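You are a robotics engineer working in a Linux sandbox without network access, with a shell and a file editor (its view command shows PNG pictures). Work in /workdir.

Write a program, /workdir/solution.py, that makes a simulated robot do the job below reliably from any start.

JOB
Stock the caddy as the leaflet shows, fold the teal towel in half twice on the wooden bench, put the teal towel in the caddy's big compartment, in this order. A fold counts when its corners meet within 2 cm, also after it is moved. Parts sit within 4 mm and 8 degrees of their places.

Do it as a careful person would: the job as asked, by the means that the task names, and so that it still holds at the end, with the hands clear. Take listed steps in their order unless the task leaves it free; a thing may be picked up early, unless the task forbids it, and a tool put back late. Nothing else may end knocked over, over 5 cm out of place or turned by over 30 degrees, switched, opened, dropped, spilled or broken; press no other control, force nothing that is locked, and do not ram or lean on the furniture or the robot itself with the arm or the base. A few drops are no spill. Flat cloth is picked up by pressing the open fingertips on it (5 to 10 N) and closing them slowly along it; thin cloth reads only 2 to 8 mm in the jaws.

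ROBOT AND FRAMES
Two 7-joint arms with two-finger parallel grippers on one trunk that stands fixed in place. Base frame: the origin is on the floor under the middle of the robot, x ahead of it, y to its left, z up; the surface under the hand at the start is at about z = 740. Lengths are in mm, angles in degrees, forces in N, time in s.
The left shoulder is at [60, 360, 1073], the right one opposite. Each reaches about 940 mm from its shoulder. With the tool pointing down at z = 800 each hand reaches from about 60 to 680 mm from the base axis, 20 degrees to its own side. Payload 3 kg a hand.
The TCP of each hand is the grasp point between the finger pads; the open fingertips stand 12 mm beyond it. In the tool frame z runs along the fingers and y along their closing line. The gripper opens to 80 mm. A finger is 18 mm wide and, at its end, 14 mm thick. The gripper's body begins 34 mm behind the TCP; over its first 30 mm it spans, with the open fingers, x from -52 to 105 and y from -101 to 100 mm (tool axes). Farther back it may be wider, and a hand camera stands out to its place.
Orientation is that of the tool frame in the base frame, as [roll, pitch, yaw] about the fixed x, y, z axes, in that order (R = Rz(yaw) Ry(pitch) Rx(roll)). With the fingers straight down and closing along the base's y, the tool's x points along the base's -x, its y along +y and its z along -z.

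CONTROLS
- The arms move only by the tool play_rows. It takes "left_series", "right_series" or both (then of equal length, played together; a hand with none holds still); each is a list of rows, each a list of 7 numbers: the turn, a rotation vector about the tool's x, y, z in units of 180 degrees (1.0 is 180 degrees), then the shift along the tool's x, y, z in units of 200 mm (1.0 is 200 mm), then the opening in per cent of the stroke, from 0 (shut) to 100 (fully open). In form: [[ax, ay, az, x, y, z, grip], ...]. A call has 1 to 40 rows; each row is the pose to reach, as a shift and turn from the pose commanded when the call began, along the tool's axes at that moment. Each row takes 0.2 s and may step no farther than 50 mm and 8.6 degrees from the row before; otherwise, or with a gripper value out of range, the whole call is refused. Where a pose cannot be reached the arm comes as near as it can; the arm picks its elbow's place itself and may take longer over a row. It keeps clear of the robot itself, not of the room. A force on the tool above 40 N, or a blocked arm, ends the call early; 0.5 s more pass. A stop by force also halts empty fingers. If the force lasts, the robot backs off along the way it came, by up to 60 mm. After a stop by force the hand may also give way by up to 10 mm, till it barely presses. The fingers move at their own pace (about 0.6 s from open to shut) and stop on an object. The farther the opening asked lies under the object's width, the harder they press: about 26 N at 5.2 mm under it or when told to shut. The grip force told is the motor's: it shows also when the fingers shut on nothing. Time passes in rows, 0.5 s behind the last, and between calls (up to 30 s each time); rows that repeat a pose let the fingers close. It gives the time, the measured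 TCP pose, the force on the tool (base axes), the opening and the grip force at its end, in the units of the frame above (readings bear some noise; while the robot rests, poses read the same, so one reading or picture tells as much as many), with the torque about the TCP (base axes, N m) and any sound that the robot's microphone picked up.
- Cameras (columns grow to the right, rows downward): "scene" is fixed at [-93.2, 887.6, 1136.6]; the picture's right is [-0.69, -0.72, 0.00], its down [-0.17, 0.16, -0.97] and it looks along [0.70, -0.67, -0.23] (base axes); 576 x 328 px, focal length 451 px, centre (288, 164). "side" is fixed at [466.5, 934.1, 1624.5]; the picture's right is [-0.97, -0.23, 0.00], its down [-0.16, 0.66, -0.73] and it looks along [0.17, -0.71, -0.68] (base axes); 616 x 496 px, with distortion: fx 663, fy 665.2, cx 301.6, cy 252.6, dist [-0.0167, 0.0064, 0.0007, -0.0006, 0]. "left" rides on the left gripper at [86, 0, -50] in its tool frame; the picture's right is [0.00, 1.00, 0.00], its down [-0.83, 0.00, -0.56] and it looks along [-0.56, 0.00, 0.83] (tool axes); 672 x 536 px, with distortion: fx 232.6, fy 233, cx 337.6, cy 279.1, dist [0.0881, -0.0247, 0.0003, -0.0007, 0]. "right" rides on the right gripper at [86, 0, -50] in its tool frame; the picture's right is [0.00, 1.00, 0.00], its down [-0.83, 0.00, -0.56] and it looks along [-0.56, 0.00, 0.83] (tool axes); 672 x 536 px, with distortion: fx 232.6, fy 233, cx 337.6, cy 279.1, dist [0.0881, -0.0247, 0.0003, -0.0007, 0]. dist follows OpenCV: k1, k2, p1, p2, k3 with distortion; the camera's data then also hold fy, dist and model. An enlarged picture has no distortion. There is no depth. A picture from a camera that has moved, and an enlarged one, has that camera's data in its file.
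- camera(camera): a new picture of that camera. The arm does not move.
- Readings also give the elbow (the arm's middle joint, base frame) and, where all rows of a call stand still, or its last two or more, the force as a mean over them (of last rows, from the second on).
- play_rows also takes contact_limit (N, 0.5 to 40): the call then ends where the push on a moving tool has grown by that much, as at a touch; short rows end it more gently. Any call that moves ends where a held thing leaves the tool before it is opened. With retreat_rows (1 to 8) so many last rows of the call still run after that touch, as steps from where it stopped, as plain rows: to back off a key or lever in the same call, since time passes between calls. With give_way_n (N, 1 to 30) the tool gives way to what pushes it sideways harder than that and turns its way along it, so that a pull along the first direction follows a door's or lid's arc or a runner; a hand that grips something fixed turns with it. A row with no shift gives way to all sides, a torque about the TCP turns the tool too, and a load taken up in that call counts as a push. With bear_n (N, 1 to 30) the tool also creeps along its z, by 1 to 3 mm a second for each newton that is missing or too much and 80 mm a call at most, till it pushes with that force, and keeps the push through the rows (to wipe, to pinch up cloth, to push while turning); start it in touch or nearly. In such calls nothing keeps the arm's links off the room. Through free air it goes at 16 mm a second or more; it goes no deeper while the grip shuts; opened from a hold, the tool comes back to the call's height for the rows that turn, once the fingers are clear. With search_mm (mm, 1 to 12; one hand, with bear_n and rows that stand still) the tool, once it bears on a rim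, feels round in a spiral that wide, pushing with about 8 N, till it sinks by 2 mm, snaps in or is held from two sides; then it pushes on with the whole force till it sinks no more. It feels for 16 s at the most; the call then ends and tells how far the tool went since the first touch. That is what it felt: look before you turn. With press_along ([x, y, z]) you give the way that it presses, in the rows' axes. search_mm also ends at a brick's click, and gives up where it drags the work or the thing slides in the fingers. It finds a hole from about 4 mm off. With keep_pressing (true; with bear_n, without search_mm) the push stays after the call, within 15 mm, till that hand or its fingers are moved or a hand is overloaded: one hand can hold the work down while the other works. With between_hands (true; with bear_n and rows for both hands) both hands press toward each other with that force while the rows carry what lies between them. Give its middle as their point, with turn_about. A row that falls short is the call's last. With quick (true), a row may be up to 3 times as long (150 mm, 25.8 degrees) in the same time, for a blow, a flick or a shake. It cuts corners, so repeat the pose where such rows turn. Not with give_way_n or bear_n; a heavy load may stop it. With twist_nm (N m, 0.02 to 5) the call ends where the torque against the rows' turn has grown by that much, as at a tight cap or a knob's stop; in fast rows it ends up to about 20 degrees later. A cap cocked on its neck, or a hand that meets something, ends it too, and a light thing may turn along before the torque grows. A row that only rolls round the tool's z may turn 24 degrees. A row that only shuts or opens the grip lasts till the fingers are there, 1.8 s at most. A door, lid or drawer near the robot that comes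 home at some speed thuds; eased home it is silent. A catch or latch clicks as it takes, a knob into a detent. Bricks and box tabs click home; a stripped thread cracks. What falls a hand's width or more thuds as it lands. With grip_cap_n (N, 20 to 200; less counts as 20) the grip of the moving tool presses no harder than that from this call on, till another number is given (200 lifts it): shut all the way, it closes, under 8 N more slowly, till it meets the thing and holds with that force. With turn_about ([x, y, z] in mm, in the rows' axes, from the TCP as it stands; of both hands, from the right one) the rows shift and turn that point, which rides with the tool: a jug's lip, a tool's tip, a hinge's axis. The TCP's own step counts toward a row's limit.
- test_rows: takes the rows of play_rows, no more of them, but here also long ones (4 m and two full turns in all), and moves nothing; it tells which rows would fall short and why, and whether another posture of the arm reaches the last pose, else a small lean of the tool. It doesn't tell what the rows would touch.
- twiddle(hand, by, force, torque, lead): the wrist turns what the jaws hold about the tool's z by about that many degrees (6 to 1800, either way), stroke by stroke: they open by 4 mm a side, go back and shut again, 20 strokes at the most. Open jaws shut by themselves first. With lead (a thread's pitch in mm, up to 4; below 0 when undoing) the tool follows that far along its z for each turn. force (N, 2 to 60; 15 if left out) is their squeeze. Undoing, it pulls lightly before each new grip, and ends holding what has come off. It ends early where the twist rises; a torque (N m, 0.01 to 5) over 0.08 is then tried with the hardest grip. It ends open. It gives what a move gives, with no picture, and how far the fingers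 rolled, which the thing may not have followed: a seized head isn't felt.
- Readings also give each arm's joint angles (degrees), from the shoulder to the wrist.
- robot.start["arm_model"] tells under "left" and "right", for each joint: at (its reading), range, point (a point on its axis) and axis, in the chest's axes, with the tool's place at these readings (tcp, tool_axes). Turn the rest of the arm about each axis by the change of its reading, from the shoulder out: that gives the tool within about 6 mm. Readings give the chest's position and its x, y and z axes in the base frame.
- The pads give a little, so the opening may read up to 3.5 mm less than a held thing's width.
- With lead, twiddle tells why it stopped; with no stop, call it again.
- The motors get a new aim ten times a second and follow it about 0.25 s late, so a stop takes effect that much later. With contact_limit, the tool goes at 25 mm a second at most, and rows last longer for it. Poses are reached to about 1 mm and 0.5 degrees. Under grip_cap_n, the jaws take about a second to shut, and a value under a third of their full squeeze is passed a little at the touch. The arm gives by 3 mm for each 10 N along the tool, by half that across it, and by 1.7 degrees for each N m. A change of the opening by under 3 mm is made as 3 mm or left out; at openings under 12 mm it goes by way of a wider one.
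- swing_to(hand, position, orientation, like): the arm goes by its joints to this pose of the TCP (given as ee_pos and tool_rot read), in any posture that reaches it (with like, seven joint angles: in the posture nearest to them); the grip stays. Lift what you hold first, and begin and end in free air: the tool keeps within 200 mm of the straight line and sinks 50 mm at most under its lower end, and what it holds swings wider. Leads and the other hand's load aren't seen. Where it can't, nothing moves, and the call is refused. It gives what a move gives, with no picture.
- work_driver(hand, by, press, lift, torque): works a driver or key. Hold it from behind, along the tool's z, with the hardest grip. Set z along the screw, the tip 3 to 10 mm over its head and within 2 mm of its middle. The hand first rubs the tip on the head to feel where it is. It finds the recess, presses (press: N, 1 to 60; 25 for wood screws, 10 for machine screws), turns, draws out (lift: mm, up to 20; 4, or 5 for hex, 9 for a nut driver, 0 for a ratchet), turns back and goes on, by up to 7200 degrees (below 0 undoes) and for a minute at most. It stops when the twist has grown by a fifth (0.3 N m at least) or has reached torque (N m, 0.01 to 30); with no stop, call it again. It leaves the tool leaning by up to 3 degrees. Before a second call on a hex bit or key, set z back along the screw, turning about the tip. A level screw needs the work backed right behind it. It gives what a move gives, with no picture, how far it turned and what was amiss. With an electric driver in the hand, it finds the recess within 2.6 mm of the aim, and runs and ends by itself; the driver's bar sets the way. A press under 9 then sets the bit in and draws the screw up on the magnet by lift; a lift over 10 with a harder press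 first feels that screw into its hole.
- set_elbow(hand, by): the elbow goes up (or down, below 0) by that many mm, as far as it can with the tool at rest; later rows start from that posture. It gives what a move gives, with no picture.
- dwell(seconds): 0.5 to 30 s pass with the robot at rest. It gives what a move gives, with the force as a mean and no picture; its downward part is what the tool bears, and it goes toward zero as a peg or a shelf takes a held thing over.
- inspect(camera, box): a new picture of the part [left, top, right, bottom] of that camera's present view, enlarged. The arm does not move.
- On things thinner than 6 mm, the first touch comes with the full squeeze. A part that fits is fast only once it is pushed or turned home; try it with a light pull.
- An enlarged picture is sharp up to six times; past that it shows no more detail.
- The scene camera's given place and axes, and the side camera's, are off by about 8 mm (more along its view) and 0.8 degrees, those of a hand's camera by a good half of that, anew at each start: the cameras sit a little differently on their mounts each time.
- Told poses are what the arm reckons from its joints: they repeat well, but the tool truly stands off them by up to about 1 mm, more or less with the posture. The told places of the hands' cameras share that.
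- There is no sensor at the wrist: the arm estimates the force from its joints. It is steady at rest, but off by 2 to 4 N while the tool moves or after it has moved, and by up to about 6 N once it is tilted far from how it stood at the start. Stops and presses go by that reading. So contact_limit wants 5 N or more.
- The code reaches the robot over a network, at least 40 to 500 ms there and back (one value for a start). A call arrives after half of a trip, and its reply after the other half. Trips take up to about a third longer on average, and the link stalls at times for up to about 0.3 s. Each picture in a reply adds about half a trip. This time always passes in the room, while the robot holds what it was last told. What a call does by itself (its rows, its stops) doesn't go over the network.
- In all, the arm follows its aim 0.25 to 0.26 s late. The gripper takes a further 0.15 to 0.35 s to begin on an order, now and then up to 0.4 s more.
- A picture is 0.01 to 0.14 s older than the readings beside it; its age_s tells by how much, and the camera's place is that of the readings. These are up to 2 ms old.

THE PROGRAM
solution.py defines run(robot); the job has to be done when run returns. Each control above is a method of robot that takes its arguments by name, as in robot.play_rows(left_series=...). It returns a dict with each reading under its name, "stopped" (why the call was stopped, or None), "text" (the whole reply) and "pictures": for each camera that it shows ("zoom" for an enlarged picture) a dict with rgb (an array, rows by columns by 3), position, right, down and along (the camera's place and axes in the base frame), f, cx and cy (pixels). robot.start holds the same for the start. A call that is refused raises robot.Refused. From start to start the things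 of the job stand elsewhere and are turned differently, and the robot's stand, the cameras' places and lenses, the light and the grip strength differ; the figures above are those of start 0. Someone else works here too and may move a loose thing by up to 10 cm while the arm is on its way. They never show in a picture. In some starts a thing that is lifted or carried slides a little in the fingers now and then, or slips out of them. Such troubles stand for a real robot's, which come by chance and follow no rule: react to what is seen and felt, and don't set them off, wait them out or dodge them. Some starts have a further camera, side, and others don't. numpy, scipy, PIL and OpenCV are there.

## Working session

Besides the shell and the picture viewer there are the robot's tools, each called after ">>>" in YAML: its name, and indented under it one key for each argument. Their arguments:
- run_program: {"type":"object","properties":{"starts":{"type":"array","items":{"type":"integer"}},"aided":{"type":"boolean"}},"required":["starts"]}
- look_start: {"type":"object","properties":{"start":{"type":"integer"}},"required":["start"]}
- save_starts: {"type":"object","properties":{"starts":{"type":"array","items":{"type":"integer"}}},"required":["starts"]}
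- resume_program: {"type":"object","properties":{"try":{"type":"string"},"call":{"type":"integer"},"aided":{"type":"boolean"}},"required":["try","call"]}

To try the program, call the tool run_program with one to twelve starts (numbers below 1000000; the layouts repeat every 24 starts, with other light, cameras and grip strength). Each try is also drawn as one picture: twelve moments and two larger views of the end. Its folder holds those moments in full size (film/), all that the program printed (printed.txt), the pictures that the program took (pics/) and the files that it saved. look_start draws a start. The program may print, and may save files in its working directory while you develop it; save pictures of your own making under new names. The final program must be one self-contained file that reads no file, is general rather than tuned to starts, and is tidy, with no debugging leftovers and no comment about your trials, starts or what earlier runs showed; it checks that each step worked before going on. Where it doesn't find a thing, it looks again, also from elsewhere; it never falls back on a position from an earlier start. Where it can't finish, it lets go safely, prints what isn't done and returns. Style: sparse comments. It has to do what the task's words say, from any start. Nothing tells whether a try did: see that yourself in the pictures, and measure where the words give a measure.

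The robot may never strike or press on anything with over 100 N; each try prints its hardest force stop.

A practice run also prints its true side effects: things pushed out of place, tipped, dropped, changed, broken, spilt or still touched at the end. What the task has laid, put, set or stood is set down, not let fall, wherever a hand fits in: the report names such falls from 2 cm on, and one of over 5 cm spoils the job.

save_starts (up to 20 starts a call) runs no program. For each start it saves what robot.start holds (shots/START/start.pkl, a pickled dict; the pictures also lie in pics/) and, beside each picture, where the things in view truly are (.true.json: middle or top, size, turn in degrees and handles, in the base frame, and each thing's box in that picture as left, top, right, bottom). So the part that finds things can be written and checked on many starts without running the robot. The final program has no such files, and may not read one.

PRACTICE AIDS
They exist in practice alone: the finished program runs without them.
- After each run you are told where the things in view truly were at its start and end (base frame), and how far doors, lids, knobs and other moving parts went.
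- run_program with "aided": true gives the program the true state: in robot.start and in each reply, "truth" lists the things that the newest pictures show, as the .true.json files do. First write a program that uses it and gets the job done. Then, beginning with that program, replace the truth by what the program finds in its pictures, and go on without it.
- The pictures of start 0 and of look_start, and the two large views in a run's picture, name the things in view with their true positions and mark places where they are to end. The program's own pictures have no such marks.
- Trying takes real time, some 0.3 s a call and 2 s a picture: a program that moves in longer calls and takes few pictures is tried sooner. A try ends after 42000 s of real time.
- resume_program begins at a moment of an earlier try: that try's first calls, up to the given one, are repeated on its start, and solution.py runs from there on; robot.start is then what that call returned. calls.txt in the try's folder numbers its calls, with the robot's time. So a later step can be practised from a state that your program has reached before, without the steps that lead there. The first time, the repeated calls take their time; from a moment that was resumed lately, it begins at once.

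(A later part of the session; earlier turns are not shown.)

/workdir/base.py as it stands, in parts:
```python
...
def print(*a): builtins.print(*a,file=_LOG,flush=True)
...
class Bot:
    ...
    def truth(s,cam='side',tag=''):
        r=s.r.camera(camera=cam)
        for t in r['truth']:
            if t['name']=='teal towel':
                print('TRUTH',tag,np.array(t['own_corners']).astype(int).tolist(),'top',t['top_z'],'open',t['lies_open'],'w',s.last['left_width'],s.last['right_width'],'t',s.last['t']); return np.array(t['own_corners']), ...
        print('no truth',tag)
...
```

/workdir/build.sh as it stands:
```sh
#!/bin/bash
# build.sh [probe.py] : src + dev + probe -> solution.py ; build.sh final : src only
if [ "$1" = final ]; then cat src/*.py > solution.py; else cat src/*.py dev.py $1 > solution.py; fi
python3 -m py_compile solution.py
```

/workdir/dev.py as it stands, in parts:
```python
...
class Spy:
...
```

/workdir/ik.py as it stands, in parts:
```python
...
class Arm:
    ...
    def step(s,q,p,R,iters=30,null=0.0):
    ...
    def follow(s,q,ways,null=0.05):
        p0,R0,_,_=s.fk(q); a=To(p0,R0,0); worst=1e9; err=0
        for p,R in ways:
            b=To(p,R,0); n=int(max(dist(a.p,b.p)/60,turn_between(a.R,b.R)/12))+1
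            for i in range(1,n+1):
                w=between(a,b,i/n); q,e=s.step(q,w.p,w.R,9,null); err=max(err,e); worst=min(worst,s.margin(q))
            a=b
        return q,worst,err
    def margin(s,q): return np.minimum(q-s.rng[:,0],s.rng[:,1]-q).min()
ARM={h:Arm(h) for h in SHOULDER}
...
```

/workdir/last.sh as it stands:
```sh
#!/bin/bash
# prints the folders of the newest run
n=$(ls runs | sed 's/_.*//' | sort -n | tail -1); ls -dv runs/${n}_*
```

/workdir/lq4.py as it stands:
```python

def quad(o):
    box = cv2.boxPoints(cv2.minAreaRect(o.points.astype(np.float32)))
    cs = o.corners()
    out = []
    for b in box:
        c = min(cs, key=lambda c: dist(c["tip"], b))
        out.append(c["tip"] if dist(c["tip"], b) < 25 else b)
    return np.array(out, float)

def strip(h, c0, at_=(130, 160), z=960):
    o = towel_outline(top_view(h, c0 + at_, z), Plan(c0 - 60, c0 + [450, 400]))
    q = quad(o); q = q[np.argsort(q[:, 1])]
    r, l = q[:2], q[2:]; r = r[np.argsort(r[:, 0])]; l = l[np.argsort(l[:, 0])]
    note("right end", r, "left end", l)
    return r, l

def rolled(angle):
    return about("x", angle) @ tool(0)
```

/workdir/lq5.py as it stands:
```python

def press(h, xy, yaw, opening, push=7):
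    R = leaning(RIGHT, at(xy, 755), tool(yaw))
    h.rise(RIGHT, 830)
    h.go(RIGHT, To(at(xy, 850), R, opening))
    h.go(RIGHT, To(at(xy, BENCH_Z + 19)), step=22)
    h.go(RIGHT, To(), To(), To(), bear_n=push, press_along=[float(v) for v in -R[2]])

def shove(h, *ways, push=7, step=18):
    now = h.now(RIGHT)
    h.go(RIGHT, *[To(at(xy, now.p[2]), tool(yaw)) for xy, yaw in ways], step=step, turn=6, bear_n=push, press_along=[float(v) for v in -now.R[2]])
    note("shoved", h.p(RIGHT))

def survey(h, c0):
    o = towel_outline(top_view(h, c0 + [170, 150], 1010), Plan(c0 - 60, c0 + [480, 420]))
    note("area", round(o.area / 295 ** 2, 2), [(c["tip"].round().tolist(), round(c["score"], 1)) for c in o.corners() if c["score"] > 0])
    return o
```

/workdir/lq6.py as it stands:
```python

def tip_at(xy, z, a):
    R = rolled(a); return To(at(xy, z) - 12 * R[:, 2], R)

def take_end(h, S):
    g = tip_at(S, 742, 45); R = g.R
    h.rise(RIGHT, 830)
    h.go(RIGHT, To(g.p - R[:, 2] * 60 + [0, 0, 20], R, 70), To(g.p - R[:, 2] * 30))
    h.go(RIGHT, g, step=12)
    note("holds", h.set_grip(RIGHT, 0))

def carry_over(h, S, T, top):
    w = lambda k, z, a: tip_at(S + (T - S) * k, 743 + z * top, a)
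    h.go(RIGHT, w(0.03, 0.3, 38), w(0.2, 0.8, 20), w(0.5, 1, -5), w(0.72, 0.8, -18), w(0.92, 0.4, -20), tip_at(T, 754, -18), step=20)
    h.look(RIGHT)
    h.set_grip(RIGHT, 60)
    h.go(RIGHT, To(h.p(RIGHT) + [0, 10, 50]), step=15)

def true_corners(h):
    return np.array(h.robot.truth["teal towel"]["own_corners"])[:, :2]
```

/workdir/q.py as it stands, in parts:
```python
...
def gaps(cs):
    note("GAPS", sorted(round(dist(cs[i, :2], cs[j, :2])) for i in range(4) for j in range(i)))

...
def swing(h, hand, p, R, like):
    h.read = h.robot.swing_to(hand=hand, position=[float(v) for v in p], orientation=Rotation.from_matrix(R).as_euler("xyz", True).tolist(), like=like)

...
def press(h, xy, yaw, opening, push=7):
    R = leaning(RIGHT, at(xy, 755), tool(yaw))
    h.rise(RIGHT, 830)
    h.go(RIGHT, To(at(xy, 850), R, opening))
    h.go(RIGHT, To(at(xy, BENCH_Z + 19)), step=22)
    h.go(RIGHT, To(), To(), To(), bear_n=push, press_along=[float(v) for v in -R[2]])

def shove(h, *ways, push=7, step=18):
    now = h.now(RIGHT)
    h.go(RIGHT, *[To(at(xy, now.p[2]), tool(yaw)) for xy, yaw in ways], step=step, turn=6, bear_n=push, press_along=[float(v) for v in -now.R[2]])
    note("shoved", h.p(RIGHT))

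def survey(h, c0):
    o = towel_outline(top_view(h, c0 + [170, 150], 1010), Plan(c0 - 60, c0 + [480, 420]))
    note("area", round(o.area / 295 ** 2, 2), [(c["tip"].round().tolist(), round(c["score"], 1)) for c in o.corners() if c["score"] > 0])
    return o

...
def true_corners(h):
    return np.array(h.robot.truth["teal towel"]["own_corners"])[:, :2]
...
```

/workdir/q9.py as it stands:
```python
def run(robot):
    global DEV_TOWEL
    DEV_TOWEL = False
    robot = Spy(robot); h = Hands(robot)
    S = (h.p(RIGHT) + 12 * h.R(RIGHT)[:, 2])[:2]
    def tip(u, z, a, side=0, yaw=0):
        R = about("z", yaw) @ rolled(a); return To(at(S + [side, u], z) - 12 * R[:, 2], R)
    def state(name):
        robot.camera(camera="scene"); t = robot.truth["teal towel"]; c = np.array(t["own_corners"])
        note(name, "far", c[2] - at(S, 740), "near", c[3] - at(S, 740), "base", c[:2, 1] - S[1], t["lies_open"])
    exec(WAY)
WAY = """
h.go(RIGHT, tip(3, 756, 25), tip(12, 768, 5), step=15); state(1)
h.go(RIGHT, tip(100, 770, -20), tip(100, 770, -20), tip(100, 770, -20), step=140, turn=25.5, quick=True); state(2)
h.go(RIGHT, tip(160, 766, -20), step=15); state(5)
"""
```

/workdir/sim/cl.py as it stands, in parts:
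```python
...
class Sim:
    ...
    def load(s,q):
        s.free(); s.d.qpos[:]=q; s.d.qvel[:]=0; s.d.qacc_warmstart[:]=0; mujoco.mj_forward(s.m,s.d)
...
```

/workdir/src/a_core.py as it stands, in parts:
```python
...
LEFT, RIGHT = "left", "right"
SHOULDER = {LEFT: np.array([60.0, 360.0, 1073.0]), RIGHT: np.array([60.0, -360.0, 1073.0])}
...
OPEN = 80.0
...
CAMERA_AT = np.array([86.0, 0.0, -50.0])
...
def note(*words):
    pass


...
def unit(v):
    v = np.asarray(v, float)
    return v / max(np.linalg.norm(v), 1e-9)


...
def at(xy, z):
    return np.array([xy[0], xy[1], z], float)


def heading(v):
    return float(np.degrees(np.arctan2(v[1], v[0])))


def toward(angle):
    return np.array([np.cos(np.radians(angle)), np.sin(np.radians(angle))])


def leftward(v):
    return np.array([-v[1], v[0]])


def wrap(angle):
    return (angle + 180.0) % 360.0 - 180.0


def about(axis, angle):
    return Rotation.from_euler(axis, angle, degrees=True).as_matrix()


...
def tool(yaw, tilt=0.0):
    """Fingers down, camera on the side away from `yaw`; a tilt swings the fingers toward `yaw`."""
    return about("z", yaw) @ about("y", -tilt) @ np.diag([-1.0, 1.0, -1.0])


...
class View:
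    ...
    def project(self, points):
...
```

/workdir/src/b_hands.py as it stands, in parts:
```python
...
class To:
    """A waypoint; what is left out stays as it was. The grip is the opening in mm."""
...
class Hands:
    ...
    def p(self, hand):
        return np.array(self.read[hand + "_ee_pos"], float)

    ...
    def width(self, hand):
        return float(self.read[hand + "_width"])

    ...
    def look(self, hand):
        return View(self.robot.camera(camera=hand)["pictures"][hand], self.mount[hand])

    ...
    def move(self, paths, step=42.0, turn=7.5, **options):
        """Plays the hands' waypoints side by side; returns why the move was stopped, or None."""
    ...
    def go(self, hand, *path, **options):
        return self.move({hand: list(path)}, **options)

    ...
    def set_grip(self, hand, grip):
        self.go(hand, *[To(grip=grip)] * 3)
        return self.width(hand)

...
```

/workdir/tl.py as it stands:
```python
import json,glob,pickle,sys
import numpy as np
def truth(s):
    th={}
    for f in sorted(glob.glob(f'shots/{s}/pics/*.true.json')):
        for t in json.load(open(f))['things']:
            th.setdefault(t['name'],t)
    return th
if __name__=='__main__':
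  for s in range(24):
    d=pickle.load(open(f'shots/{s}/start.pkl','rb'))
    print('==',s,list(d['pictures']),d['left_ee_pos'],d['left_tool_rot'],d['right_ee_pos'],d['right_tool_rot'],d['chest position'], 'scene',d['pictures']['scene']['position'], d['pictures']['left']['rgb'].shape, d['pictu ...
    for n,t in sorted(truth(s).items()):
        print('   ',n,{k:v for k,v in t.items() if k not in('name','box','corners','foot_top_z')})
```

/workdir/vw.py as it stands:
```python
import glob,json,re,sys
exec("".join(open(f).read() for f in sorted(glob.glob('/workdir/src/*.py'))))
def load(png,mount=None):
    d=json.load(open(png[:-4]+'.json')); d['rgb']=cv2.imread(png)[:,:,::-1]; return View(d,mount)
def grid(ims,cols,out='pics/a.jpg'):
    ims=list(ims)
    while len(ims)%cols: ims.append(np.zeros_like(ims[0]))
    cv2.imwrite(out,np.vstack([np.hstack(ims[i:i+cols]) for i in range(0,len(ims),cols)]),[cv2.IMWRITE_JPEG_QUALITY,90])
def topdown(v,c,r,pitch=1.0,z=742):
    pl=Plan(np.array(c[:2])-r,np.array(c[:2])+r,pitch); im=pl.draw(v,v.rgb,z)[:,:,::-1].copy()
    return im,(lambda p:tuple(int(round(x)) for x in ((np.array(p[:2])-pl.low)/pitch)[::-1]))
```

>>> resume_program:
  try: "runs/029_start20"
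  call: 121
  aided: true

```text
start 20: the program ran to its end; ended at 269 s after 28 calls; force stops 0; side effects: none; picture: runs/034_start20/film.png
truly, at the start (base frame, mm): grey caddy middle [748.0, 154.0, 762.0], turned -124.0 degrees; green brush middle [652.0, 475.0, 758.0], turned -90.0 degrees; red brush middle [652.0, 435.0, 758.0], turned -90.0 degrees; yellow brush middle [652.0, 395.0, 758.0], turned -90.0 degrees; orange bottle middle [855.0, 454.0, 805.0], turned -99.0 degrees; blue bottle middle [858.0, 401.0, 805.0], turned -90.0 degrees; purple jar middle [784.0, 399.0, 768.0], turned -90.0 degrees; pink jar middle [784.0, 471.0, 768.0], turned -90.0 degrees; teal towel middle [675.0, -213.0, 759.0], its own corners [[693.0, -212.0, 741.0], [728.0, -285.0, 741.0], [656.0, -280.0, 775.0], [610.0, -79.0, 741.0]], 32% lying open; wooden bench top [930.0, 200.0, 740.0], turned -90.0 degrees; caddy's big compartment top [744.0, 199.0, 744.0], turned -124.0 degrees
truly, at the end (base frame, mm): grey caddy middle [748.0, 154.0, 762.0], turned -124.0 degrees; green brush middle [652.0, 475.0, 758.0], turned -90.0 degrees; red brush middle [652.0, 435.0, 758.0], turned -90.0 degrees; yellow brush middle [652.0, 395.0, 758.0], turned -90.0 degrees; orange bottle middle [855.0, 454.0, 805.0], turned -99.0 degrees; blue bottle middle [858.0, 401.0, 805.0], turned -90.0 degrees; purple jar middle [784.0, 399.0, 768.0], turned -90.0 degrees; pink jar middle [784.0, 471.0, 768.0], turned -90.0 degrees; teal towel middle [658.0, -358.0, 738.0], its own corners [[568.0, -418.0, 668.0], [701.0, -251.0, 742.0], [648.0, -210.0, 741.0], [561.0, -444.0, 689.0]], 34% lying open; wooden bench top [930.0, 200.0, 740.0], turned -90.0 degrees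; caddy's big compartment top [744.0, 199.0, 744.0], turned -124.0 degrees
```

```bash
cd /workdir && cat $(./last.sh)/log.txt | cut -c1-150; P=right S=380 python3 sv.py 6 3
```

```text
  1 223.7   TRUTH right [[546,-141,741],[834,-146,751],[837,-434,748],[543,-436,736]] top 753.0 open 1.0
  4 229.3 holds 2.0
  6 233.5   TRUTH right [[534,-138,741],[827,-154,751],[703,-317,769],[595,-200,771]] top 788.0 open 0.5
 11 239.4   TRUTH right [[536,-133,741],[827,-154,751],[703,-317,769],[557,-121,743]] top 788.0 open 0.51
 11 239.4 area 0.5 [([839.0, -149.0], np.float64(3.8)), ([517.0, -262.0], np.float64(3.3))]
 15 247.7 shoved [589,-374,754]
 18 252.5   TRUTH right [[491,-402,686],[695,-241,751],[697,-444,771],[475,-376,713]] top 787.0 open 0.42
 18 252.5 area 0.4 [([700.0, -240.0], np.float64(3.7)), ([496.0, -439.0], np.float64(1.4)), ([485.0, -369.0], np.float64(0.9))]
 21 258.7 holds 5.4
 23 262.5   TRUTH right [[596,-438,689],[705,-249,741],[679,-266,775],[587,-444,709]] top 779.0 open 0.28
 28 269.2   TRUTH right [[568,-418,668],[701,-251,742],[648,-210,741],[561,-444,689]] top 784.0 open 0.34
 28 269.2 area 0.3 [([566.0, -427.0], np.float64(3.4)), ([716.0, -424.0], np.float64(2.1)), ([651.0, -206.0], np.float64(1.4)), ([772.0, -339.0], np.f
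 28 269.2 GAPS [27,67,213,223,238,250]
```

View /workdir/pics/a.jpg

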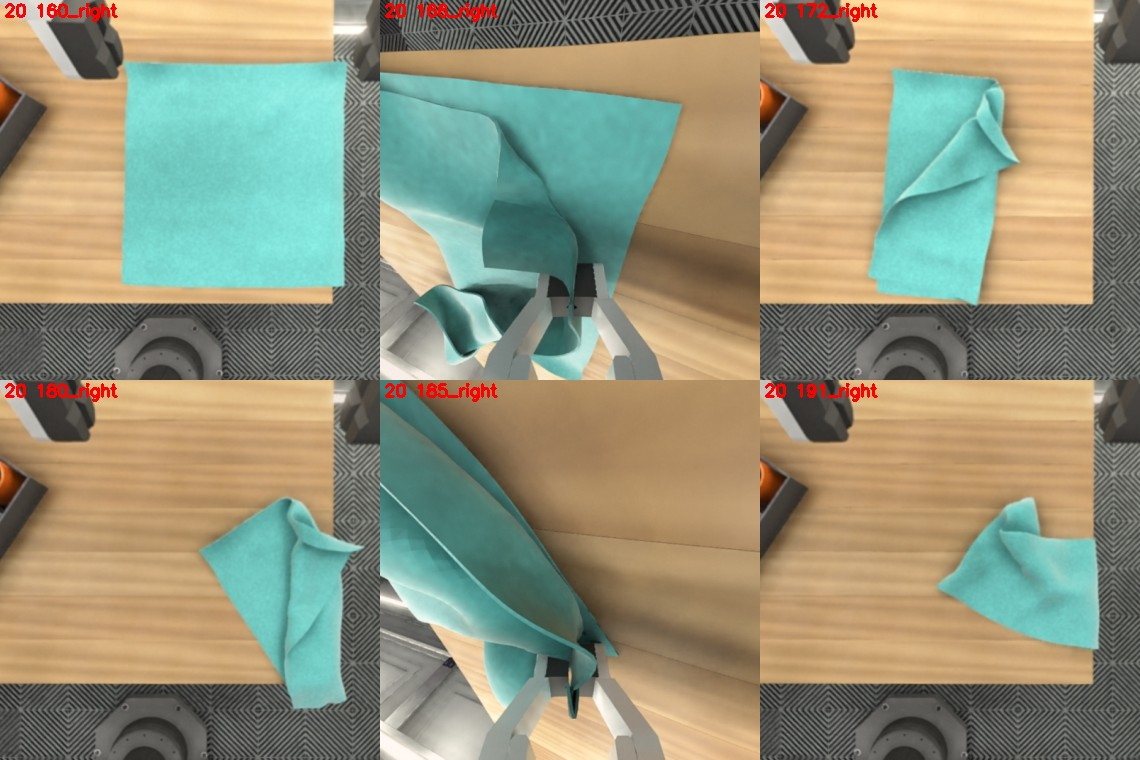

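```bash
cd /workdir && cat > setway.py <<'E'
import sys
s=open('q9.py').read(); s=s[:s.index('WAY = """')]+'WAY = """\n'+sys.stdin.read()+'"""\n'
open('q9.py','w').write(s)
import os; os.system('cat lq2.py lq3.py lq4.py lq5.py lq6.py q9.py > q.py && ./build.sh q.py')
E
python3 setway.py <<'E'
h.go(RIGHT, tip(3, 756, 25), tip(10, 766, 8), step=15); state(1)
h.go(RIGHT, tip(125, 790, -12), tip(240, 762, -20), tip(240, 762, -20), step=145, turn=25.5, quick=True); state(2)
h.go(RIGHT, tip(245, 753, -18), step=15); h.set_grip(RIGHT, 60); h.go(RIGHT, To(h.p(RIGHT) + [0, 10, 50]), step=15)
survey(h, np.array([525., -415.])); state(3); gaps(true_corners(h))
E
```

```text
(no output)
```

>>> resume_program:
  try: "runs/029_start20"
  call: 124
  aided: true

```text
start 20: the program ran to its end; ended at 240 s after 11 calls; force stops 0; side effects: none; picture: runs/035_start20/film.png
truly, at the start (base frame, mm): grey caddy middle [748.0, 154.0, 762.0], turned -124.0 degrees; green brush middle [652.0, 475.0, 758.0], turned -90.0 degrees; red brush middle [652.0, 435.0, 758.0], turned -90.0 degrees; yellow brush middle [652.0, 395.0, 758.0], turned -90.0 degrees; orange bottle middle [855.0, 454.0, 805.0], turned -99.0 degrees; blue bottle middle [858.0, 401.0, 805.0], turned -90.0 degrees; purple jar middle [784.0, 399.0, 768.0], turned -90.0 degrees; pink jar middle [784.0, 471.0, 768.0], turned -90.0 degrees; teal towel middle [675.0, -213.0, 759.0], its own corners [[693.0, -212.0, 741.0], [728.0, -285.0, 741.0], [656.0, -280.0, 775.0], [610.0, -79.0, 741.0]], 32% lying open; wooden bench top [930.0, 200.0, 740.0], turned -90.0 degrees; caddy's big compartment top [744.0, 199.0, 744.0], turned -124.0 degrees
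truly, at the end (base frame, mm): grey caddy middle [748.0, 154.0, 762.0], turned -124.0 degrees; green brush middle [652.0, 475.0, 758.0], turned -90.0 degrees; red brush middle [652.0, 435.0, 758.0], turned -90.0 degrees; yellow brush middle [652.0, 395.0, 758.0], turned -90.0 degrees; orange bottle middle [855.0, 454.0, 805.0], turned -99.0 degrees; blue bottle middle [858.0, 401.0, 805.0], turned -90.0 degrees; purple jar middle [784.0, 399.0, 768.0], turned -90.0 degrees; pink jar middle [784.0, 471.0, 768.0], turned -90.0 degrees; teal towel middle [695.0, -218.0, 743.0], its own corners [[541.0, -143.0, 741.0], [836.0, -144.0, 742.0], [824.0, -145.0, 750.0], [702.0, -269.0, 745.0]], 48% lying open; wooden bench top [930.0, 200.0, 740.0], turned -90.0 degrees; caddy's big compartment top [744.0, 199.0, 744.0], turned -124.0 degrees
```

```bash
cd /workdir && cat $(./last.sh)/log.txt | cut -c1-150
python3 setway.py <<'E'
h.go(RIGHT, tip(2, 752, 30), step=15); state(1)
h.go(RIGHT, tip(70, 830, 8), tip(190, 815, -12), tip(240, 762, -20), tip(240, 762, -20), step=145, turn=25.5, quick=True); state(2)
h.go(RIGHT, tip(245, 753, -18), step=15); h.set_grip(RIGHT, 60); h.go(RIGHT, To(h.p(RIGHT) + [0, 10, 50]), step=15)
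survey(h, np.array([525., -415.])); state(3); gaps(true_corners(h))
E
```

```text
  2 231.4 1 far [128,-28,8] near [-147,-27,8] base [269,264] 0.9
  4 232.8 2 far [126,271,10] near [5,146,5] base [273,272] 0.5
 10 239.2 area 0.5 [([840.0, -287.0], np.float64(3.0)), ([541.0, -136.0], np.float64(2.9)), ([843.0, -137.0], np.float64(1.9))]
 11 239.2 3 far [127,271,10] near [5,147,5] base [273,272] 0.5
 11 239.2 GAPS [12,174,183,204,283,295]
```

>>> resume_program:
  try: "runs/029_start20"
  call: 124
  aided: true

```text
start 20: the program ran to its end; ended at 239 s after 11 calls; force stops 0; side effects: none; picture: runs/036_start20/film.png
truly, at the start (base frame, mm): grey caddy middle [748.0, 154.0, 762.0], turned -124.0 degrees; green brush middle [652.0, 475.0, 758.0], turned -90.0 degrees; red brush middle [652.0, 435.0, 758.0], turned -90.0 degrees; yellow brush middle [652.0, 395.0, 758.0], turned -90.0 degrees; orange bottle middle [855.0, 454.0, 805.0], turned -99.0 degrees; blue bottle middle [858.0, 401.0, 805.0], turned -90.0 degrees; purple jar middle [784.0, 399.0, 768.0], turned -90.0 degrees; pink jar middle [784.0, 471.0, 768.0], turned -90.0 degrees; teal towel middle [675.0, -213.0, 759.0], its own corners [[693.0, -212.0, 741.0], [728.0, -285.0, 741.0], [656.0, -280.0, 775.0], [610.0, -79.0, 741.0]], 32% lying open; wooden bench top [930.0, 200.0, 740.0], turned -90.0 degrees; caddy's big compartment top [744.0, 199.0, 744.0], turned -124.0 degrees
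truly, at the end (base frame, mm): grey caddy middle [748.0, 154.0, 762.0], turned -124.0 degrees; green brush middle [652.0, 475.0, 758.0], turned -90.0 degrees; red brush middle [652.0, 435.0, 758.0], turned -90.0 degrees; yellow brush middle [652.0, 395.0, 758.0], turned -90.0 degrees; orange bottle middle [855.0, 454.0, 805.0], turned -99.0 degrees; blue bottle middle [858.0, 401.0, 805.0], turned -90.0 degrees; purple jar middle [784.0, 399.0, 768.0], turned -90.0 degrees; pink jar middle [784.0, 471.0, 768.0], turned -90.0 degrees; teal towel middle [688.0, -221.0, 746.0], its own corners [[542.0, -142.0, 741.0], [835.0, -150.0, 751.0], [700.0, -235.0, 754.0], [676.0, -289.0, 742.0]], 47% lying open; wooden bench top [930.0, 200.0, 740.0], turned -90.0 degrees; caddy's big compartment top [744.0, 199.0, 744.0], turned -124.0 degrees
```

```bash
cd /workdir && cat $(./last.sh)/log.txt | cut -c1-150; D="runs/035_start20 runs/036_start20" P=right S=380 python3 sv.py 1 2
```

```text
  2 230.8 1 far [129,-28,5] near [-152,-27,-2] base [269,264] 1.0
  4 232.5 2 far [14,169,23] near [-21,123,1] base [270,264] 0.5
 10 238.7 area 0.5 [([848.0, -144.0], np.float64(3.6)), ([542.0, -134.0], np.float64(3.2)), ([558.0, -293.0], np.float64(2.0)), ([839.0, -269.0], np.f
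 11 238.7 3 far [3,181,14] near [-21,127,2] base [274,266] 0.5
 11 238.7 GAPS [59,160,183,199,211,293]
```

View /workdir/pics/a.jpg

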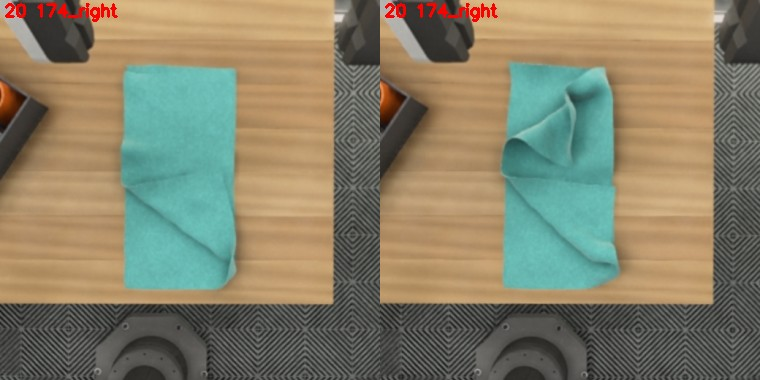

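```bash
cd /workdir
cat > t_b.py <<'E'
exec(open('ik.py').read())
import itertools
def held(hand, a, tip, lean, flip=False):
    R = tool(a + 180, -lean) if hand == LEFT else tool(a, -lean)
    R = Rotation.from_rotvec(at(toward(a), 0) * tip, degrees=True).as_matrix() @ R
    return R @ about("z", 180) if flip else R
print(ARM[LEFT].rng.tolist())
rng=np.random.default_rng(0)
for (x0,y0) in [(525,-615),(575,-515),(525,-415)]:
  for lean,flip in itertools.product((15,30,45),(False,True)):
    yl=y0+300; A=ARM[LEFT]; res=[]
    P=lambda x,z,tip,l=None:(np.array([x0+x,yl,z],float),held(LEFT,-90,tip,lean if l is None else l,flip))
    way=[P(-8,750,45),P(-10,900,35),P(-40,1060,15),P(-70,1050,10),P(-70,905,10),P(30,905,5),P(150,900,10),P(110,850,15),P(25,762,30)]
    for k in range(14):
        q=A.rng.mean(1)+rng.uniform(-.7,.7,7)*(A.rng[:,1]-A.rng[:,0])/2; q[1]=abs(q[1])*.6; q[0]=rng.uniform(-60,60)
        q,e=A.step(q,*way[0],60,0.05)
        if e>2: continue
        q1,w,err=A.follow(q,way[1:]); res.append((round(err),-round(min(w,A.margin(q))),q.round().tolist(),q1.round().tolist()))
    print(x0,y0,lean,flip,len(res),sorted(res)[:1])
E
time python3 t_b.py
```

```text
[[-164.0, 164.0], [-99.0, 99.0], [-164.0, 164.0], [6.0, 174.0], [-164.0, 164.0], [-33.0, 179.0], [-209.0, 119.0]]
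525 -615 15 False 4 [(165, 0, [-97.0, -75.0, 142.0, 73.0, -18.0, 8.0, -178.0], [-129.0, -99.0, 158.0, 6.0, 2.0, 59.0, -207.0])]
525 -615 15 True 11 [(49, -4, [-89.0, -82.0, 133.0, 73.0, 20.0, 8.0, -24.0], [-100.0, -78.0, 142.0, 63.0, 36.0, 21.0, -46.0])]
525 -615 30 False 7 [(35, 0, [-92.0, -87.0, 139.0, 61.0, 93.0, -2.0, 82.0], [-96.0, -83.0, 136.0, 62.0, 88.0, 17.0, 91.0])]
525 -615 30 True 11 [(23, -15, [52.0, 69.0, 2.0, 64.0, -111.0, 12.0, 55.0], [58.0, 70.0, -6.0, 71.0, -7.0, -2.0, -33.0])]
525 -615 45 False 14 [(17, -6, [-88.0, -87.0, 127.0, 63.0, 158.0, 16.0, 26.0], [-95.0, -83.0, 132.0, 63.0, 130.0, 25.0, 54.0])]
525 -615 45 True 13 [(13, -6, [92.0, 87.0, -52.0, 63.0, 158.0, 16.0, -154.0], [74.0, 75.0, -27.0, 59.0, 119.0, 15.0, -137.0])]
575 -515 15 False 9 [(18, 0, [-85.0, -85.0, 129.0, 81.0, 81.0, 6.0, 99.0], [-93.0, -79.0, 129.0, 77.0, 77.0, 23.0, 99.0])]
575 -515 15 True 11 [(15, -24, [58.0, 60.0, -14.0, 80.0, -91.0, 12.0, 46.0], [54.0, 61.0, -11.0, 82.0, -26.0, 7.0, -18.0])]
575 -515 30 False 13 [(0, -16, [92.0, 83.0, -51.0, 76.0, 142.0, 12.0, 36.0], [79.0, 73.0, -39.0, 76.0, 106.0, 18.0, 60.0])]
575 -515 30 True 12 [(0, -23, [29.0, 63.0, 22.0, 79.0, -140.0, 18.0, 63.0], [41.0, 64.0, -1.0, 80.0, -54.0, -8.0, -1.0])]
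575 -515 45 False 13 [(0, -4, [-96.0, -71.0, 138.0, 84.0, 160.0, 29.0, 3.0], [-97.0, -75.0, 132.0, 80.0, 137.0, 36.0, 38.0])]
575 -515 45 True 8 [(0, -4, [83.0, 70.0, -40.0, 84.0, 160.0, 29.0, -179.0], [56.0, 62.0, -10.0, 75.0, 123.0, 17.0, -164.0])]
525 -415 15 False 11 [(0, -21, [104.0, 77.0, -51.0, 98.0, 133.0, 6.0, 47.0], [100.0, 74.0, -55.0, 101.0, 105.0, 24.0, 72.0])]
525 -415 15 True 11 [(0, -35, [20.0, 50.0, 28.0, 108.0, -129.0, 36.0, 56.0], [38.0, 48.0, 0.0, 100.0, -92.0, 6.0, 35.0])]
525 -415 30 False 11 [(0, -7, [-67.0, -87.0, 118.0, 107.0, 157.0, 30.0, 36.0], [-81.0, -72.0, 124.0, 104.0, 133.0, 35.0, 44.0])]
525 -415 30 True 8 [(0, -7, [-67.0, -87.0, 118.0, 107.0, 157.0, 30.0, -144.0], [-81.0, -72.0, 124.0, 104.0, 133.0, 35.0, -135.0])]
525 -415 45 False 5 [(0, 0, [67.0, 48.0, -22.0, 111.0, 164.0, 39.0, -30.0], [41.0, 46.0, 3.0, 101.0, 139.0, 23.0, -15.0])]
525 -415 45 True 0 []
real	0m14.015s
user	0m13.977s
sys	0m0.076s
```

```bash
cd /workdir && cat > t_b.py <<'E'
exec(open('ik.py').read())
import itertools
def held(hand, a, tip, lean, flip=False):
    R = tool(a + 180, -lean) if hand == LEFT else tool(a, -lean)
    R = Rotation.from_rotvec(at(toward(a), 0) * tip, degrees=True).as_matrix() @ R
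    return R @ about("z", 180) if flip else R
for (x0,y0) in [(525,-615),(575,-515),(525,-515),(525,-415)]:
  for lean,flip,q0 in [(10,True,[40,55,0,85,-40,10,0]),(20,True,[40,55,0,85,-40,10,0]),(20,False,[20,40,5,100,90,40,48])]:
    yl=y0+315; A=ARM[LEFT]; out=[]
    P=lambda x,z,tip,l=None:(np.array([x0+x,yl,z],float),held(LEFT,-90,tip,lean if l is None else l,flip))
    way=[P(-8,750,40),P(-10,900,30),P(-40,1060,20),P(-70,905,20),P(150,900,30,35),P(110,850,25,30),P(25,762,30)]
    q,e=A.step(np.array(q0,float),*way[0],60,0.05); out.append((q.round().astype(int).tolist(),round(e)))
    for w in way[1:]:
        q,m,e=A.follow(q,[w]); out.append((q[4:].round().astype(int).tolist(),round(m),round(e)))
    print(x0,y0,lean,flip,str(out).replace(' ',''))
E
python3 t_b.py
```

```text
525 -615 10 True [([67,66,-16,72,-49,21,13],0),([-37,32,-8],40,0),([-23,52,-21],57,0),([-29,35,-11],57,0),([-24,16,-45],28,0),([-24,16,-37],30,0),([-31,25,-9],32,0)]
525 -615 20 True [([69,67,-23,74,-53,5,22],0),([-42,18,-5],40,0),([-24,38,-21],57,0),([-34,22,-10],55,0),([-29,17,-43],28,0),([-30,17,-34],29,0),([-38,11,-7],32,0)]
525 -615 20 False [([56,80,33,47,85,-33,21],108),([122,-31,-12],0,101),([140,-33,-33],0,257),([143,-33,-25],0,139),([93,-33,-33],0,183),([84,-33,-15],0,203),([84,-33,6],0,162)]
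575 -515 10 True [([66,61,-25,87,-56,6,20],0),([-41,22,-10],44,0),([-21,44,-28],61,0),([-31,26,-16],59,0),([-25,10,-53],35,0),([-25,10,-45],37,0),([-31,12,-13],40,0)]
575 -515 20 True [([74,68,-41,87,-53,-14,28],0),([-50,10,-6],28,0),([-24,32,-28],50,0),([-39,15,-13],48,0),([-36,12,-47],33,0),([-36,12,-38],35,0),([-45,1,-6],34,0)]
575 -515 20 False [([64,70,-8,64,117,-17,23],0),([154,-33,-29],0,46),([147,-33,-37],0,243),([159,-33,-30],0,66),([111,-33,-56],0,98),([117,-33,-56],0,135),([111,-32,-13],0,45)]
525 -515 10 True [([76,58,-31,95,-59,5,29],0),([-42,20,-4],42,0),([-20,41,-25],59,0),([-31,24,-12],57,0),([-28,3,-45],36,0),([-27,3,-38],36,0),([-28,8,-10],36,0)]
525 -515 20 True [([85,67,-45,99,-37,-17,19],0),([-47,6,-1],22,0),([-19,29,-27],46,0),([-36,11,-9],44,0),([-36,4,-39],36,0),([-35,5,-32],37,0),([-37,-5,-4],28,0)]
525 -515 20 False [([83,68,-27,79,120,-8,40],0),([142,-33,-13],0,1),([163,-33,-33],0,194),([156,-33,-20],0,25),([124,-33,-56],0,35),([128,-33,-49],0,56),([154,-33,-36],0,85)]
525 -415 10 True [([91,63,-51,115,-37,-17,17],0),([-44,9,-5],23,0),([-14,34,-33],50,0),([-29,15,-16],46,0),([-26,-4,-52],29,0),([-24,-5,-47],28,0),([-10,-6,-27],25,0)]
525 -415 20 True [([76,57,-30,119,0,-30,-30],0),([-16,-8,-31],9,0),([-1,22,-45],35,0),([-13,0,-33],33,0),([-18,-5,-59],27,0),([-15,-5,-54],28,0),([-2,-18,-44],15,0)]
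525 -415 20 False [([107,77,-55,105,138,19,45],0),([94,19,67],32,0),([63,42,94],25,0),([83,24,79],29,0),([108,36,48],44,0),([104,34,54],42,0),([115,17,49],37,0)]
```

```bash
cd /workdir && cat > lq7.py <<'E'

def slide_to(h, P, Q, turn, opening=76):
    yaw = wrap(2 * (-turn / 2)) / 2
    press(h, P, -turn / 2, opening)
    shove(h, (Q, turn / 2), (Q, turn / 2))

def edge_tool(hand, tip):
    return about("y", -tip) @ (tool(-90, 10) if hand == LEFT else tool(90))

def tips(pl, pr, z, tip, grip=None, back=0):
    return {k: To(at(p, z) - (12 + back) * edge_tool(k, tip)[:, 2], edge_tool(k, tip), grip) for k, p in ((LEFT, pl), (RIGHT, pr))}

def together(h, *ways, **kw):
    return h.move({k: [w[k] for w in ways] for k in SHOULDER}, **kw)
E
cat > q12.py <<'E'
def run(robot):
    robot = Spy(robot); h = Hands(robot)
    c0 = np.array([525., -615.]); x0, y0 = c0
    h.look(RIGHT); c = true_corners(h); mid = c.mean(0)
    turn = -(wrap(4 * heading(c[1] - c[0] + c[2] - c[3])) / 4)
    slide_to(h, mid, np.array([x0 - 27 + 146, y0 + 185]), turn)
    survey(h, c0); c = true_corners(h); c = c[np.argsort(c[:, 0])[:2]]; R, L = c[np.argsort(c[:, 1])]
    pl, pr = np.array([x0 - 1, L[1] - 22]), np.array([x0 - 1, R[1] + 22]); inset = np.array([x0 - 1 - L[0], x0 - 1 - R[0]]); note(L, R)
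    w = tips(pl, pr, 742, 40, 70, 130)
    swing(h, LEFT, w[LEFT].p + [0, 0, 40], w[LEFT].R, [65, 62, -20, 85, -50, 10, 18])
    together(h, w, tips(pl, pr, 742, 40, 70, 35))
    together(h, tips(pl, pr, 742, 40, 70), step=12)
    note(h.read["left_joint angles"], h.read["right_joint angles"])
    together(h, *[tips(pl, pr, 742, 40, 0)] * 3); note("held", h.width(LEFT), h.width(RIGHT))
    h.look(LEFT); h.look(RIGHT)
    yl = pl[1]; span = 291.5 - 44
    w = lambda x, z, tip: tips([x0 + x, yl], [x0 + x, yl - span], z, tip)
    together(h, w(-5, 790, 35), w(-10, 900, 25), w(-20, 1030, 15), w(-70, 1020, 15), w(-70, 885, 15), w(30, 880, 20), w(140, 875, 35), step=30)
    note(h.read["left_joint angles"], h.read["right_joint angles"]); h.look(LEFT)
    together(h, w(120, 835, 30), w(90, 810, 25), step=20)
    h.look(LEFT); h.look(RIGHT)
    cs = np.array(robot.truth["teal towel"]["own_corners"]); c = cs[np.argsort(cs[:, 2])[:2], :2]; R, L = c[np.argsort(c[:, 1])]
    u = unit(R - L); v = leftward(u); m = (L + R) / 2
    pl = m - u * span / 2 + v * (inset[0] + 3); pr = m + u * span / 2 + v * (inset[1] + 3)
    together(h, tips(pl + v * 18, pr + v * 18, 778, 28), tips(pl, pr, 752, 30), step=15)
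    h.look(LEFT)
    together(h, *[tips(pl, pr, 752, 30, 60)] * 3, tips(pl, pr, 762, 30, 60, 50), step=20)
    h.go(LEFT, To([x0 - 60, y0 + 520, 1030]))
    survey(h, c0); gaps(true_corners(h))
E
cat lq2.py lq3.py lq4.py lq5.py lq6.py lq7.py q12.py > q.py && ./build.sh q.py
```

```text
(no output)
```

>>> resume_program:
  try: "runs/033_start5"
  call: 30
  aided: true

```text
start 5: the program ran to its end; ended at 132 s after 26 calls; force stops 0; side effects: none; picture: runs/037_start5/film.png
truly, at the start (base frame, mm): grey caddy middle [735.0, -21.0, 762.0], turned -162.0 degrees; green brush middle [652.0, 275.0, 758.0], turned -90.0 degrees; red brush middle [652.0, 235.0, 758.0], turned -90.0 degrees; yellow brush middle [652.0, 195.0, 758.0], turned -90.0 degrees; orange bottle middle [821.0, 390.0, 801.0], turned 63.0 degrees; blue bottle middle [858.0, 201.0, 805.0], turned -90.0 degrees; purple jar middle [784.0, 199.0, 768.0], turned -90.0 degrees; pink jar middle [784.0, 271.0, 768.0], turned -90.0 degrees; teal towel middle [709.0, -463.0, 763.0], its own corners [[725.0, -443.0, 741.0], [760.0, -536.0, 741.0], [735.0, -499.0, 793.0], [600.0, -396.0, 741.0]], 26% lying open; wooden bench top [930.0, 0.0, 740.0], turned -90.0 degrees; caddy's big compartment top [759.0, 16.0, 744.0], turned -162.0 degrees; white drying tray middle [730.0, 235.0, 749.0], turned -90.0 degrees
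truly, at the end (base frame, mm): grey caddy middle [735.0, -21.0, 762.0], turned -162.0 degrees; green brush middle [652.0, 275.0, 758.0], turned -90.0 degrees; red brush middle [652.0, 235.0, 758.0], turned -90.0 degrees; yellow brush middle [652.0, 195.0, 758.0], turned -90.0 degrees; orange bottle middle [821.0, 390.0, 801.0], turned 63.0 degrees; blue bottle middle [858.0, 201.0, 805.0], turned -90.0 degrees; purple jar middle [784.0, 199.0, 768.0], turned -90.0 degrees; pink jar middle [784.0, 271.0, 768.0], turned -90.0 degrees; teal towel middle [545.0, -512.0, 751.0], its own corners [[540.0, -404.0, 752.0], [578.0, -470.0, 741.0], [494.0, -546.0, 667.0], [527.0, -599.0, 744.0]], 28% lying open; wooden bench top [930.0, 0.0, 740.0], turned -90.0 degrees; caddy's big compartment top [759.0, 16.0, 744.0], turned -162.0 degrees
```

```bash
cd /workdir && cat $(./last.sh)/log.txt | cut -c1-150; RAW=1 S=380 python3 sv.py 8 4
```

```text
  1  76.7   TRUTH right [[683,-181,741],[906,-370,741],[731,-596,741],[513,-415,734]] top 754.0 open 0.99
  5  85.7 shoved [645,-430,754]
  8  89.2   TRUTH right [[578,-246,741],[798,-300,741],[770,-590,741],[515,-520,711]] top 763.0 open 0.9
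  8  89.2 area 0.8 [([770.0, -588.0], np.float64(3.6)), ([797.0, -307.0], np.float64(3.5)), ([519.0, -533.0], np.float64(2.6)), ([583.0, -255.0], np.f
  8  89.2 [578,-246] [515,-520]
 11 102.2 [75.4,63.9,-27.5,83.2,-38.9,11.3,11.5] [-106,78,58,138,-148,32,-27]
 12 104.3 held 0.0 2.6
 13 104.3   TRUTH left [[540,-251,741],[799,-304,741],[755,-597,741],[519,-521,718]] top 759.0 open 0.92
 14 104.3   TRUTH right [[540,-251,741],[799,-304,741],[755,-597,741],[519,-521,718]] top 759.0 open 0.92
 15 112.0 [52,62.5,-7.7,59,-24.6,30.5,-24.5] [-87,61,69,122,-102,29,-44]
 16 112.0   TRUTH left [[537,-403,746],[579,-465,741],[496,-601,730],[673,-534,853]] top 885.0 open 0.35
 18 115.4   TRUTH left [[537,-403,745],[579,-465,741],[486,-593,725],[618,-537,788]] top 819.0 open 0.34
 19 115.4   TRUTH right [[537,-403,745],[579,-465,741],[486,-593,725],[618,-537,788]] top 819.0 open 0.34
 20 119.2 short left [558,-397,762] [592,-332,805] [55.4,85,-3.4,26.2,-16.6,46.3,-27.4]
 21 119.2   TRUTH left [[539,-404,751],[578,-470,741],[492,-546,671],[552,-608,771]] top 802.0 open 0.28
 22 122.3 short left [533,-388,815] [590,-333,805] [55.6,84.9,-3.4,26.3,-16.8,46.3,-27.1]
 26 131.4   TRUTH right [[540,-404,752],[578,-470,741],[494,-546,667],[527,-599,744]] top 792.0 open 0.28
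 26 131.4 area 0.2 [([604.0, -638.0], np.float64(1.2))]
 26 131.4 GAPS [62,76,113,139,149,195]
```

View /workdir/pics/a.jpg

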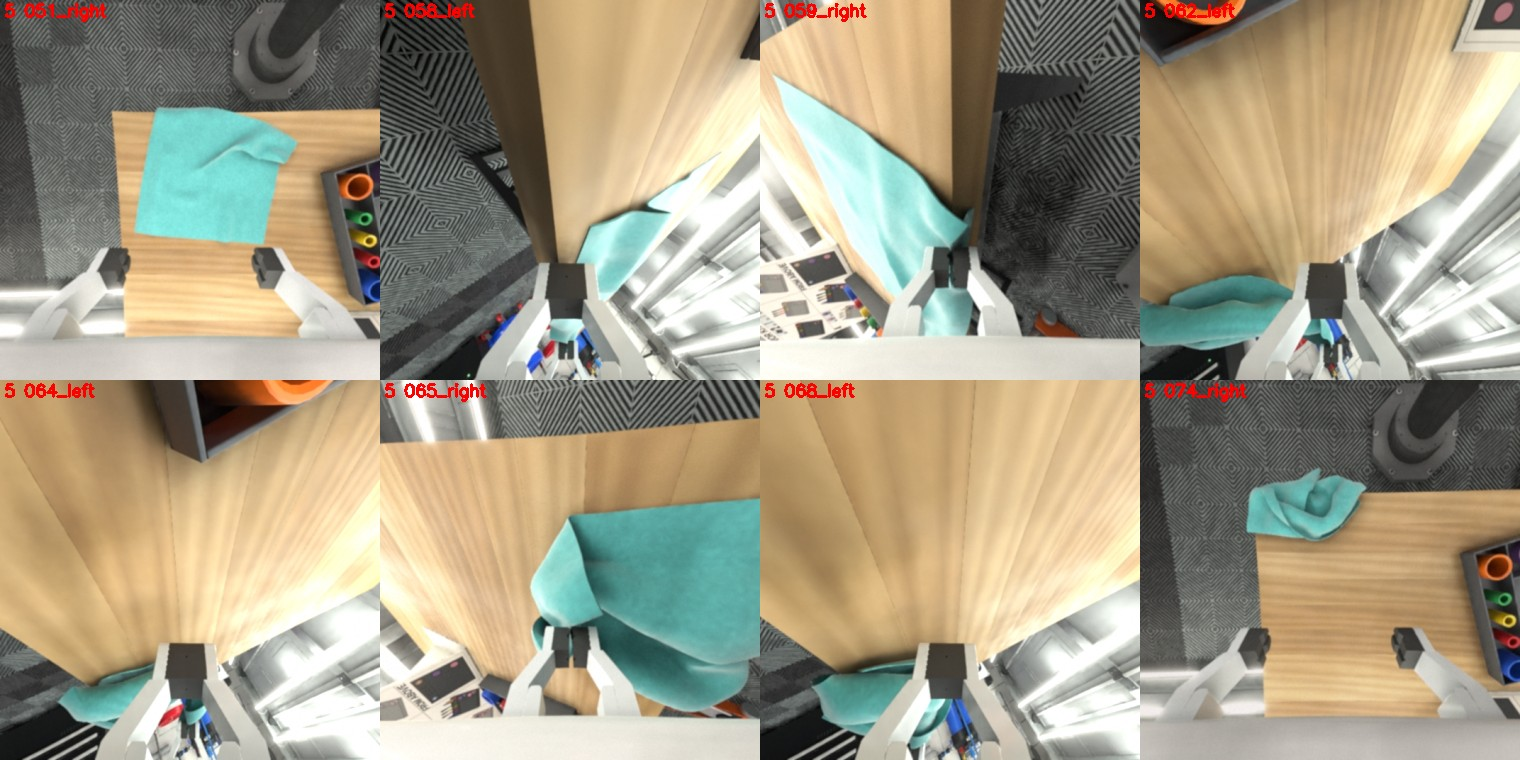

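```bash
cd /workdir
python3 - <<'E'
import pickle
for s in range(0,24):
    d=pickle.load(open(f'shots/{s}/start.pkl','rb'))
    print(s,[round(v) for v in d['left_ee_pos']],[round(v) for v in d['left_tool_rot']],[round(v) for v in d['right_ee_pos']],[round(v) for v in d['right_tool_rot']],d['left_width'],d['pictures']['left']['rgb'].shape[:2],round(d['pictures']['left']['f']),[round(v) for v in d['pictures']['scene']['position']])
import cv2; print(cv2.__version__, hasattr(cv2,'SIFT_create'))
E
```

```text
0 [338, 675, 1076] [-180, 0, 180] [568, -189, 1067] [-180, 0, -180] 79.9 (536, 672) 233 [-93, 888, 1137]
1 [437, 748, 1000] [180, 0, 180] [468, -217, 1021] [180, 0, -180] 79.9 (536, 672) 233 [97, -723, 1093]
2 [332, 680, 994] [180, 0, -180] [641, -166, 1089] [-180, 0, 180] 80.2 (536, 672) 233 [331, 1128, 1194]
3 [462, 225, 1072] [180, 0, 180] [526, -194, 1060] [-180, 0, 180] 80.1 (536, 672) 233 [143, 756, 1298]
4 [531, 266, 1046] [-180, 0, 180] [504, -180, 1068] [180, 0, 180] 79.9 (536, 672) 233 [-110, 988, 1200]
5 [603, 259, 1022] [180, 0, 180] [438, -270, 985] [-180, 0, 180] 80.0 (536, 672) 233 [249, 816, 1230]
6 [476, 350, 1040] [-180, 0, 180] [589, -160, 1004] [-180, 0, 180] 80.0 (536, 672) 233 [58, 844, 1265]
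7 [621, 243, 1010] [-180, 0, 180] [606, -224, 992] [180, 0, 180] 80.0 (536, 672) 233 [18, -713, 1079]
8 [487, 291, 1038] [-180, 0, 180] [616, -248, 1052] [180, 0, 180] 80.0 (536, 672) 233 [239, 908, 1110]
9 [517, 339, 1038] [180, 0, -180] [631, -187, 1050] [180, 0, -180] 80.0 (536, 672) 233 [188, 890, 1229]
10 [461, 724, 981] [-180, 0, 180] [570, -204, 1070] [-180, 0, -180] 80.0 (536, 672) 233 [49, -783, 1098]
11 [490, 232, 1076] [-180, 0, -180] [593, -223, 1087] [180, 0, 180] 80.0 (536, 672) 233 [691, 939, 1188]
12 [627, 288, 1029] [180, 0, 180] [505, -103, 1064] [180, 0, 180] 80.2 (536, 672) 233 [328, -762, 1249]
13 [328, 684, 1051] [180, 0, -180] [602, -133, 1047] [-180, 0, 180] 80.0 (536, 672) 233 [241, -759, 1274]
14 [642, 238, 990] [180, 0, 180] [522, -177, 1074] [-180, 0, -180] 80.0 (536, 672) 233 [232, -1282, 1251]
15 [395, 614, 992] [180, 0, 180] [456, -277, 1000] [180, 0, 180] 79.9 (536, 672) 233 [349, -915, 1273]
16 [642, 216, 1020] [-180, 0, 180] [604, -304, 1035] [180, 0, 180] 80.1 (536, 672) 233 [85, -809, 1174]
17 [605, 236, 1025] [-180, 0, 180] [576, -293, 1025] [-180, 0, -180] 80.0 (536, 672) 233 [533, -1013, 1213]
18 [651, 186, 1012] [180, 0, 180] [518, -254, 1047] [180, 0, -180] 79.9 (536, 672) 233 [41, -783, 1109]
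19 [442, 744, 1022] [-180, 0, 180] [636, -192, 1014] [-180, 0, 180] 80.0 (536, 672) 233 [347, -904, 1153]
20 [315, 693, 1015] [-180, 0, 180] [595, -174, 997] [-180, 0, -180] 79.9 (536, 672) 233 [140, -712, 1087]
21 [631, 278, 1026] [-180, 0, -180] [472, -220, 1082] [-180, 0, 180] 79.9 (536, 672) 233 [158, -1161, 1413]
22 [538, 424, 1053] [180, 0, 180] [575, -127, 1070] [-180, 0, 180] 79.9 (536, 672) 233 [534, -801, 1296]
23 [609, 188, 1067] [180, 0, -180] [498, -282, 1011] [180, 0, 180] 80.0 (536, 672) 233 [139, 721, 1096]
4.12.0 True
```

```bash
cd /workdir && cat > q13.py <<'E'
def aimed(target, yaw, tilt, far):
    R = tool(yaw, tilt)
    return To(np.array(target) - R @ (far * np.array([-0.56, 0, 0.83]) + CAMERA_AT), R, OPEN)

def run(robot):
    robot = Spy(robot); h = Hands(robot)
    views = [(0, -15, 380), (50, 5, 440), (0, 15, 500), (-50, 5, 440), (-85, -25, 360)]
    for yaw, tilt, far in views:
        h.move({LEFT: [aimed([770, 220, 740], -yaw - 20, tilt, far)], RIGHT: [aimed([750, -300, 740], yaw + 20, tilt, far)]})
        note(h.p(LEFT), h.p(RIGHT))
        h.look(LEFT); h.look(RIGHT)
    h.move({RIGHT: [To([500, -400, 1060], tool(0))], LEFT: [To([600, 220, 1060], tool(0))]})
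    for name, far in (("grey caddy", 300), ("red brush", 260)):
        c = np.array(robot.truth[name]["centre"]) + [90 * (far < 300), 0, 0]
        h.go(LEFT, aimed(c, -15, -12, far))
        v = h.look(LEFT)
        u = v.project(c)
        robot.inspect(camera=LEFT, box=[int(u[0] - 170), int(u[1] - 150), int(u[0] + 170), int(u[1] + 150)])
E
./build.sh q13.py
```

```text
(no output)
```

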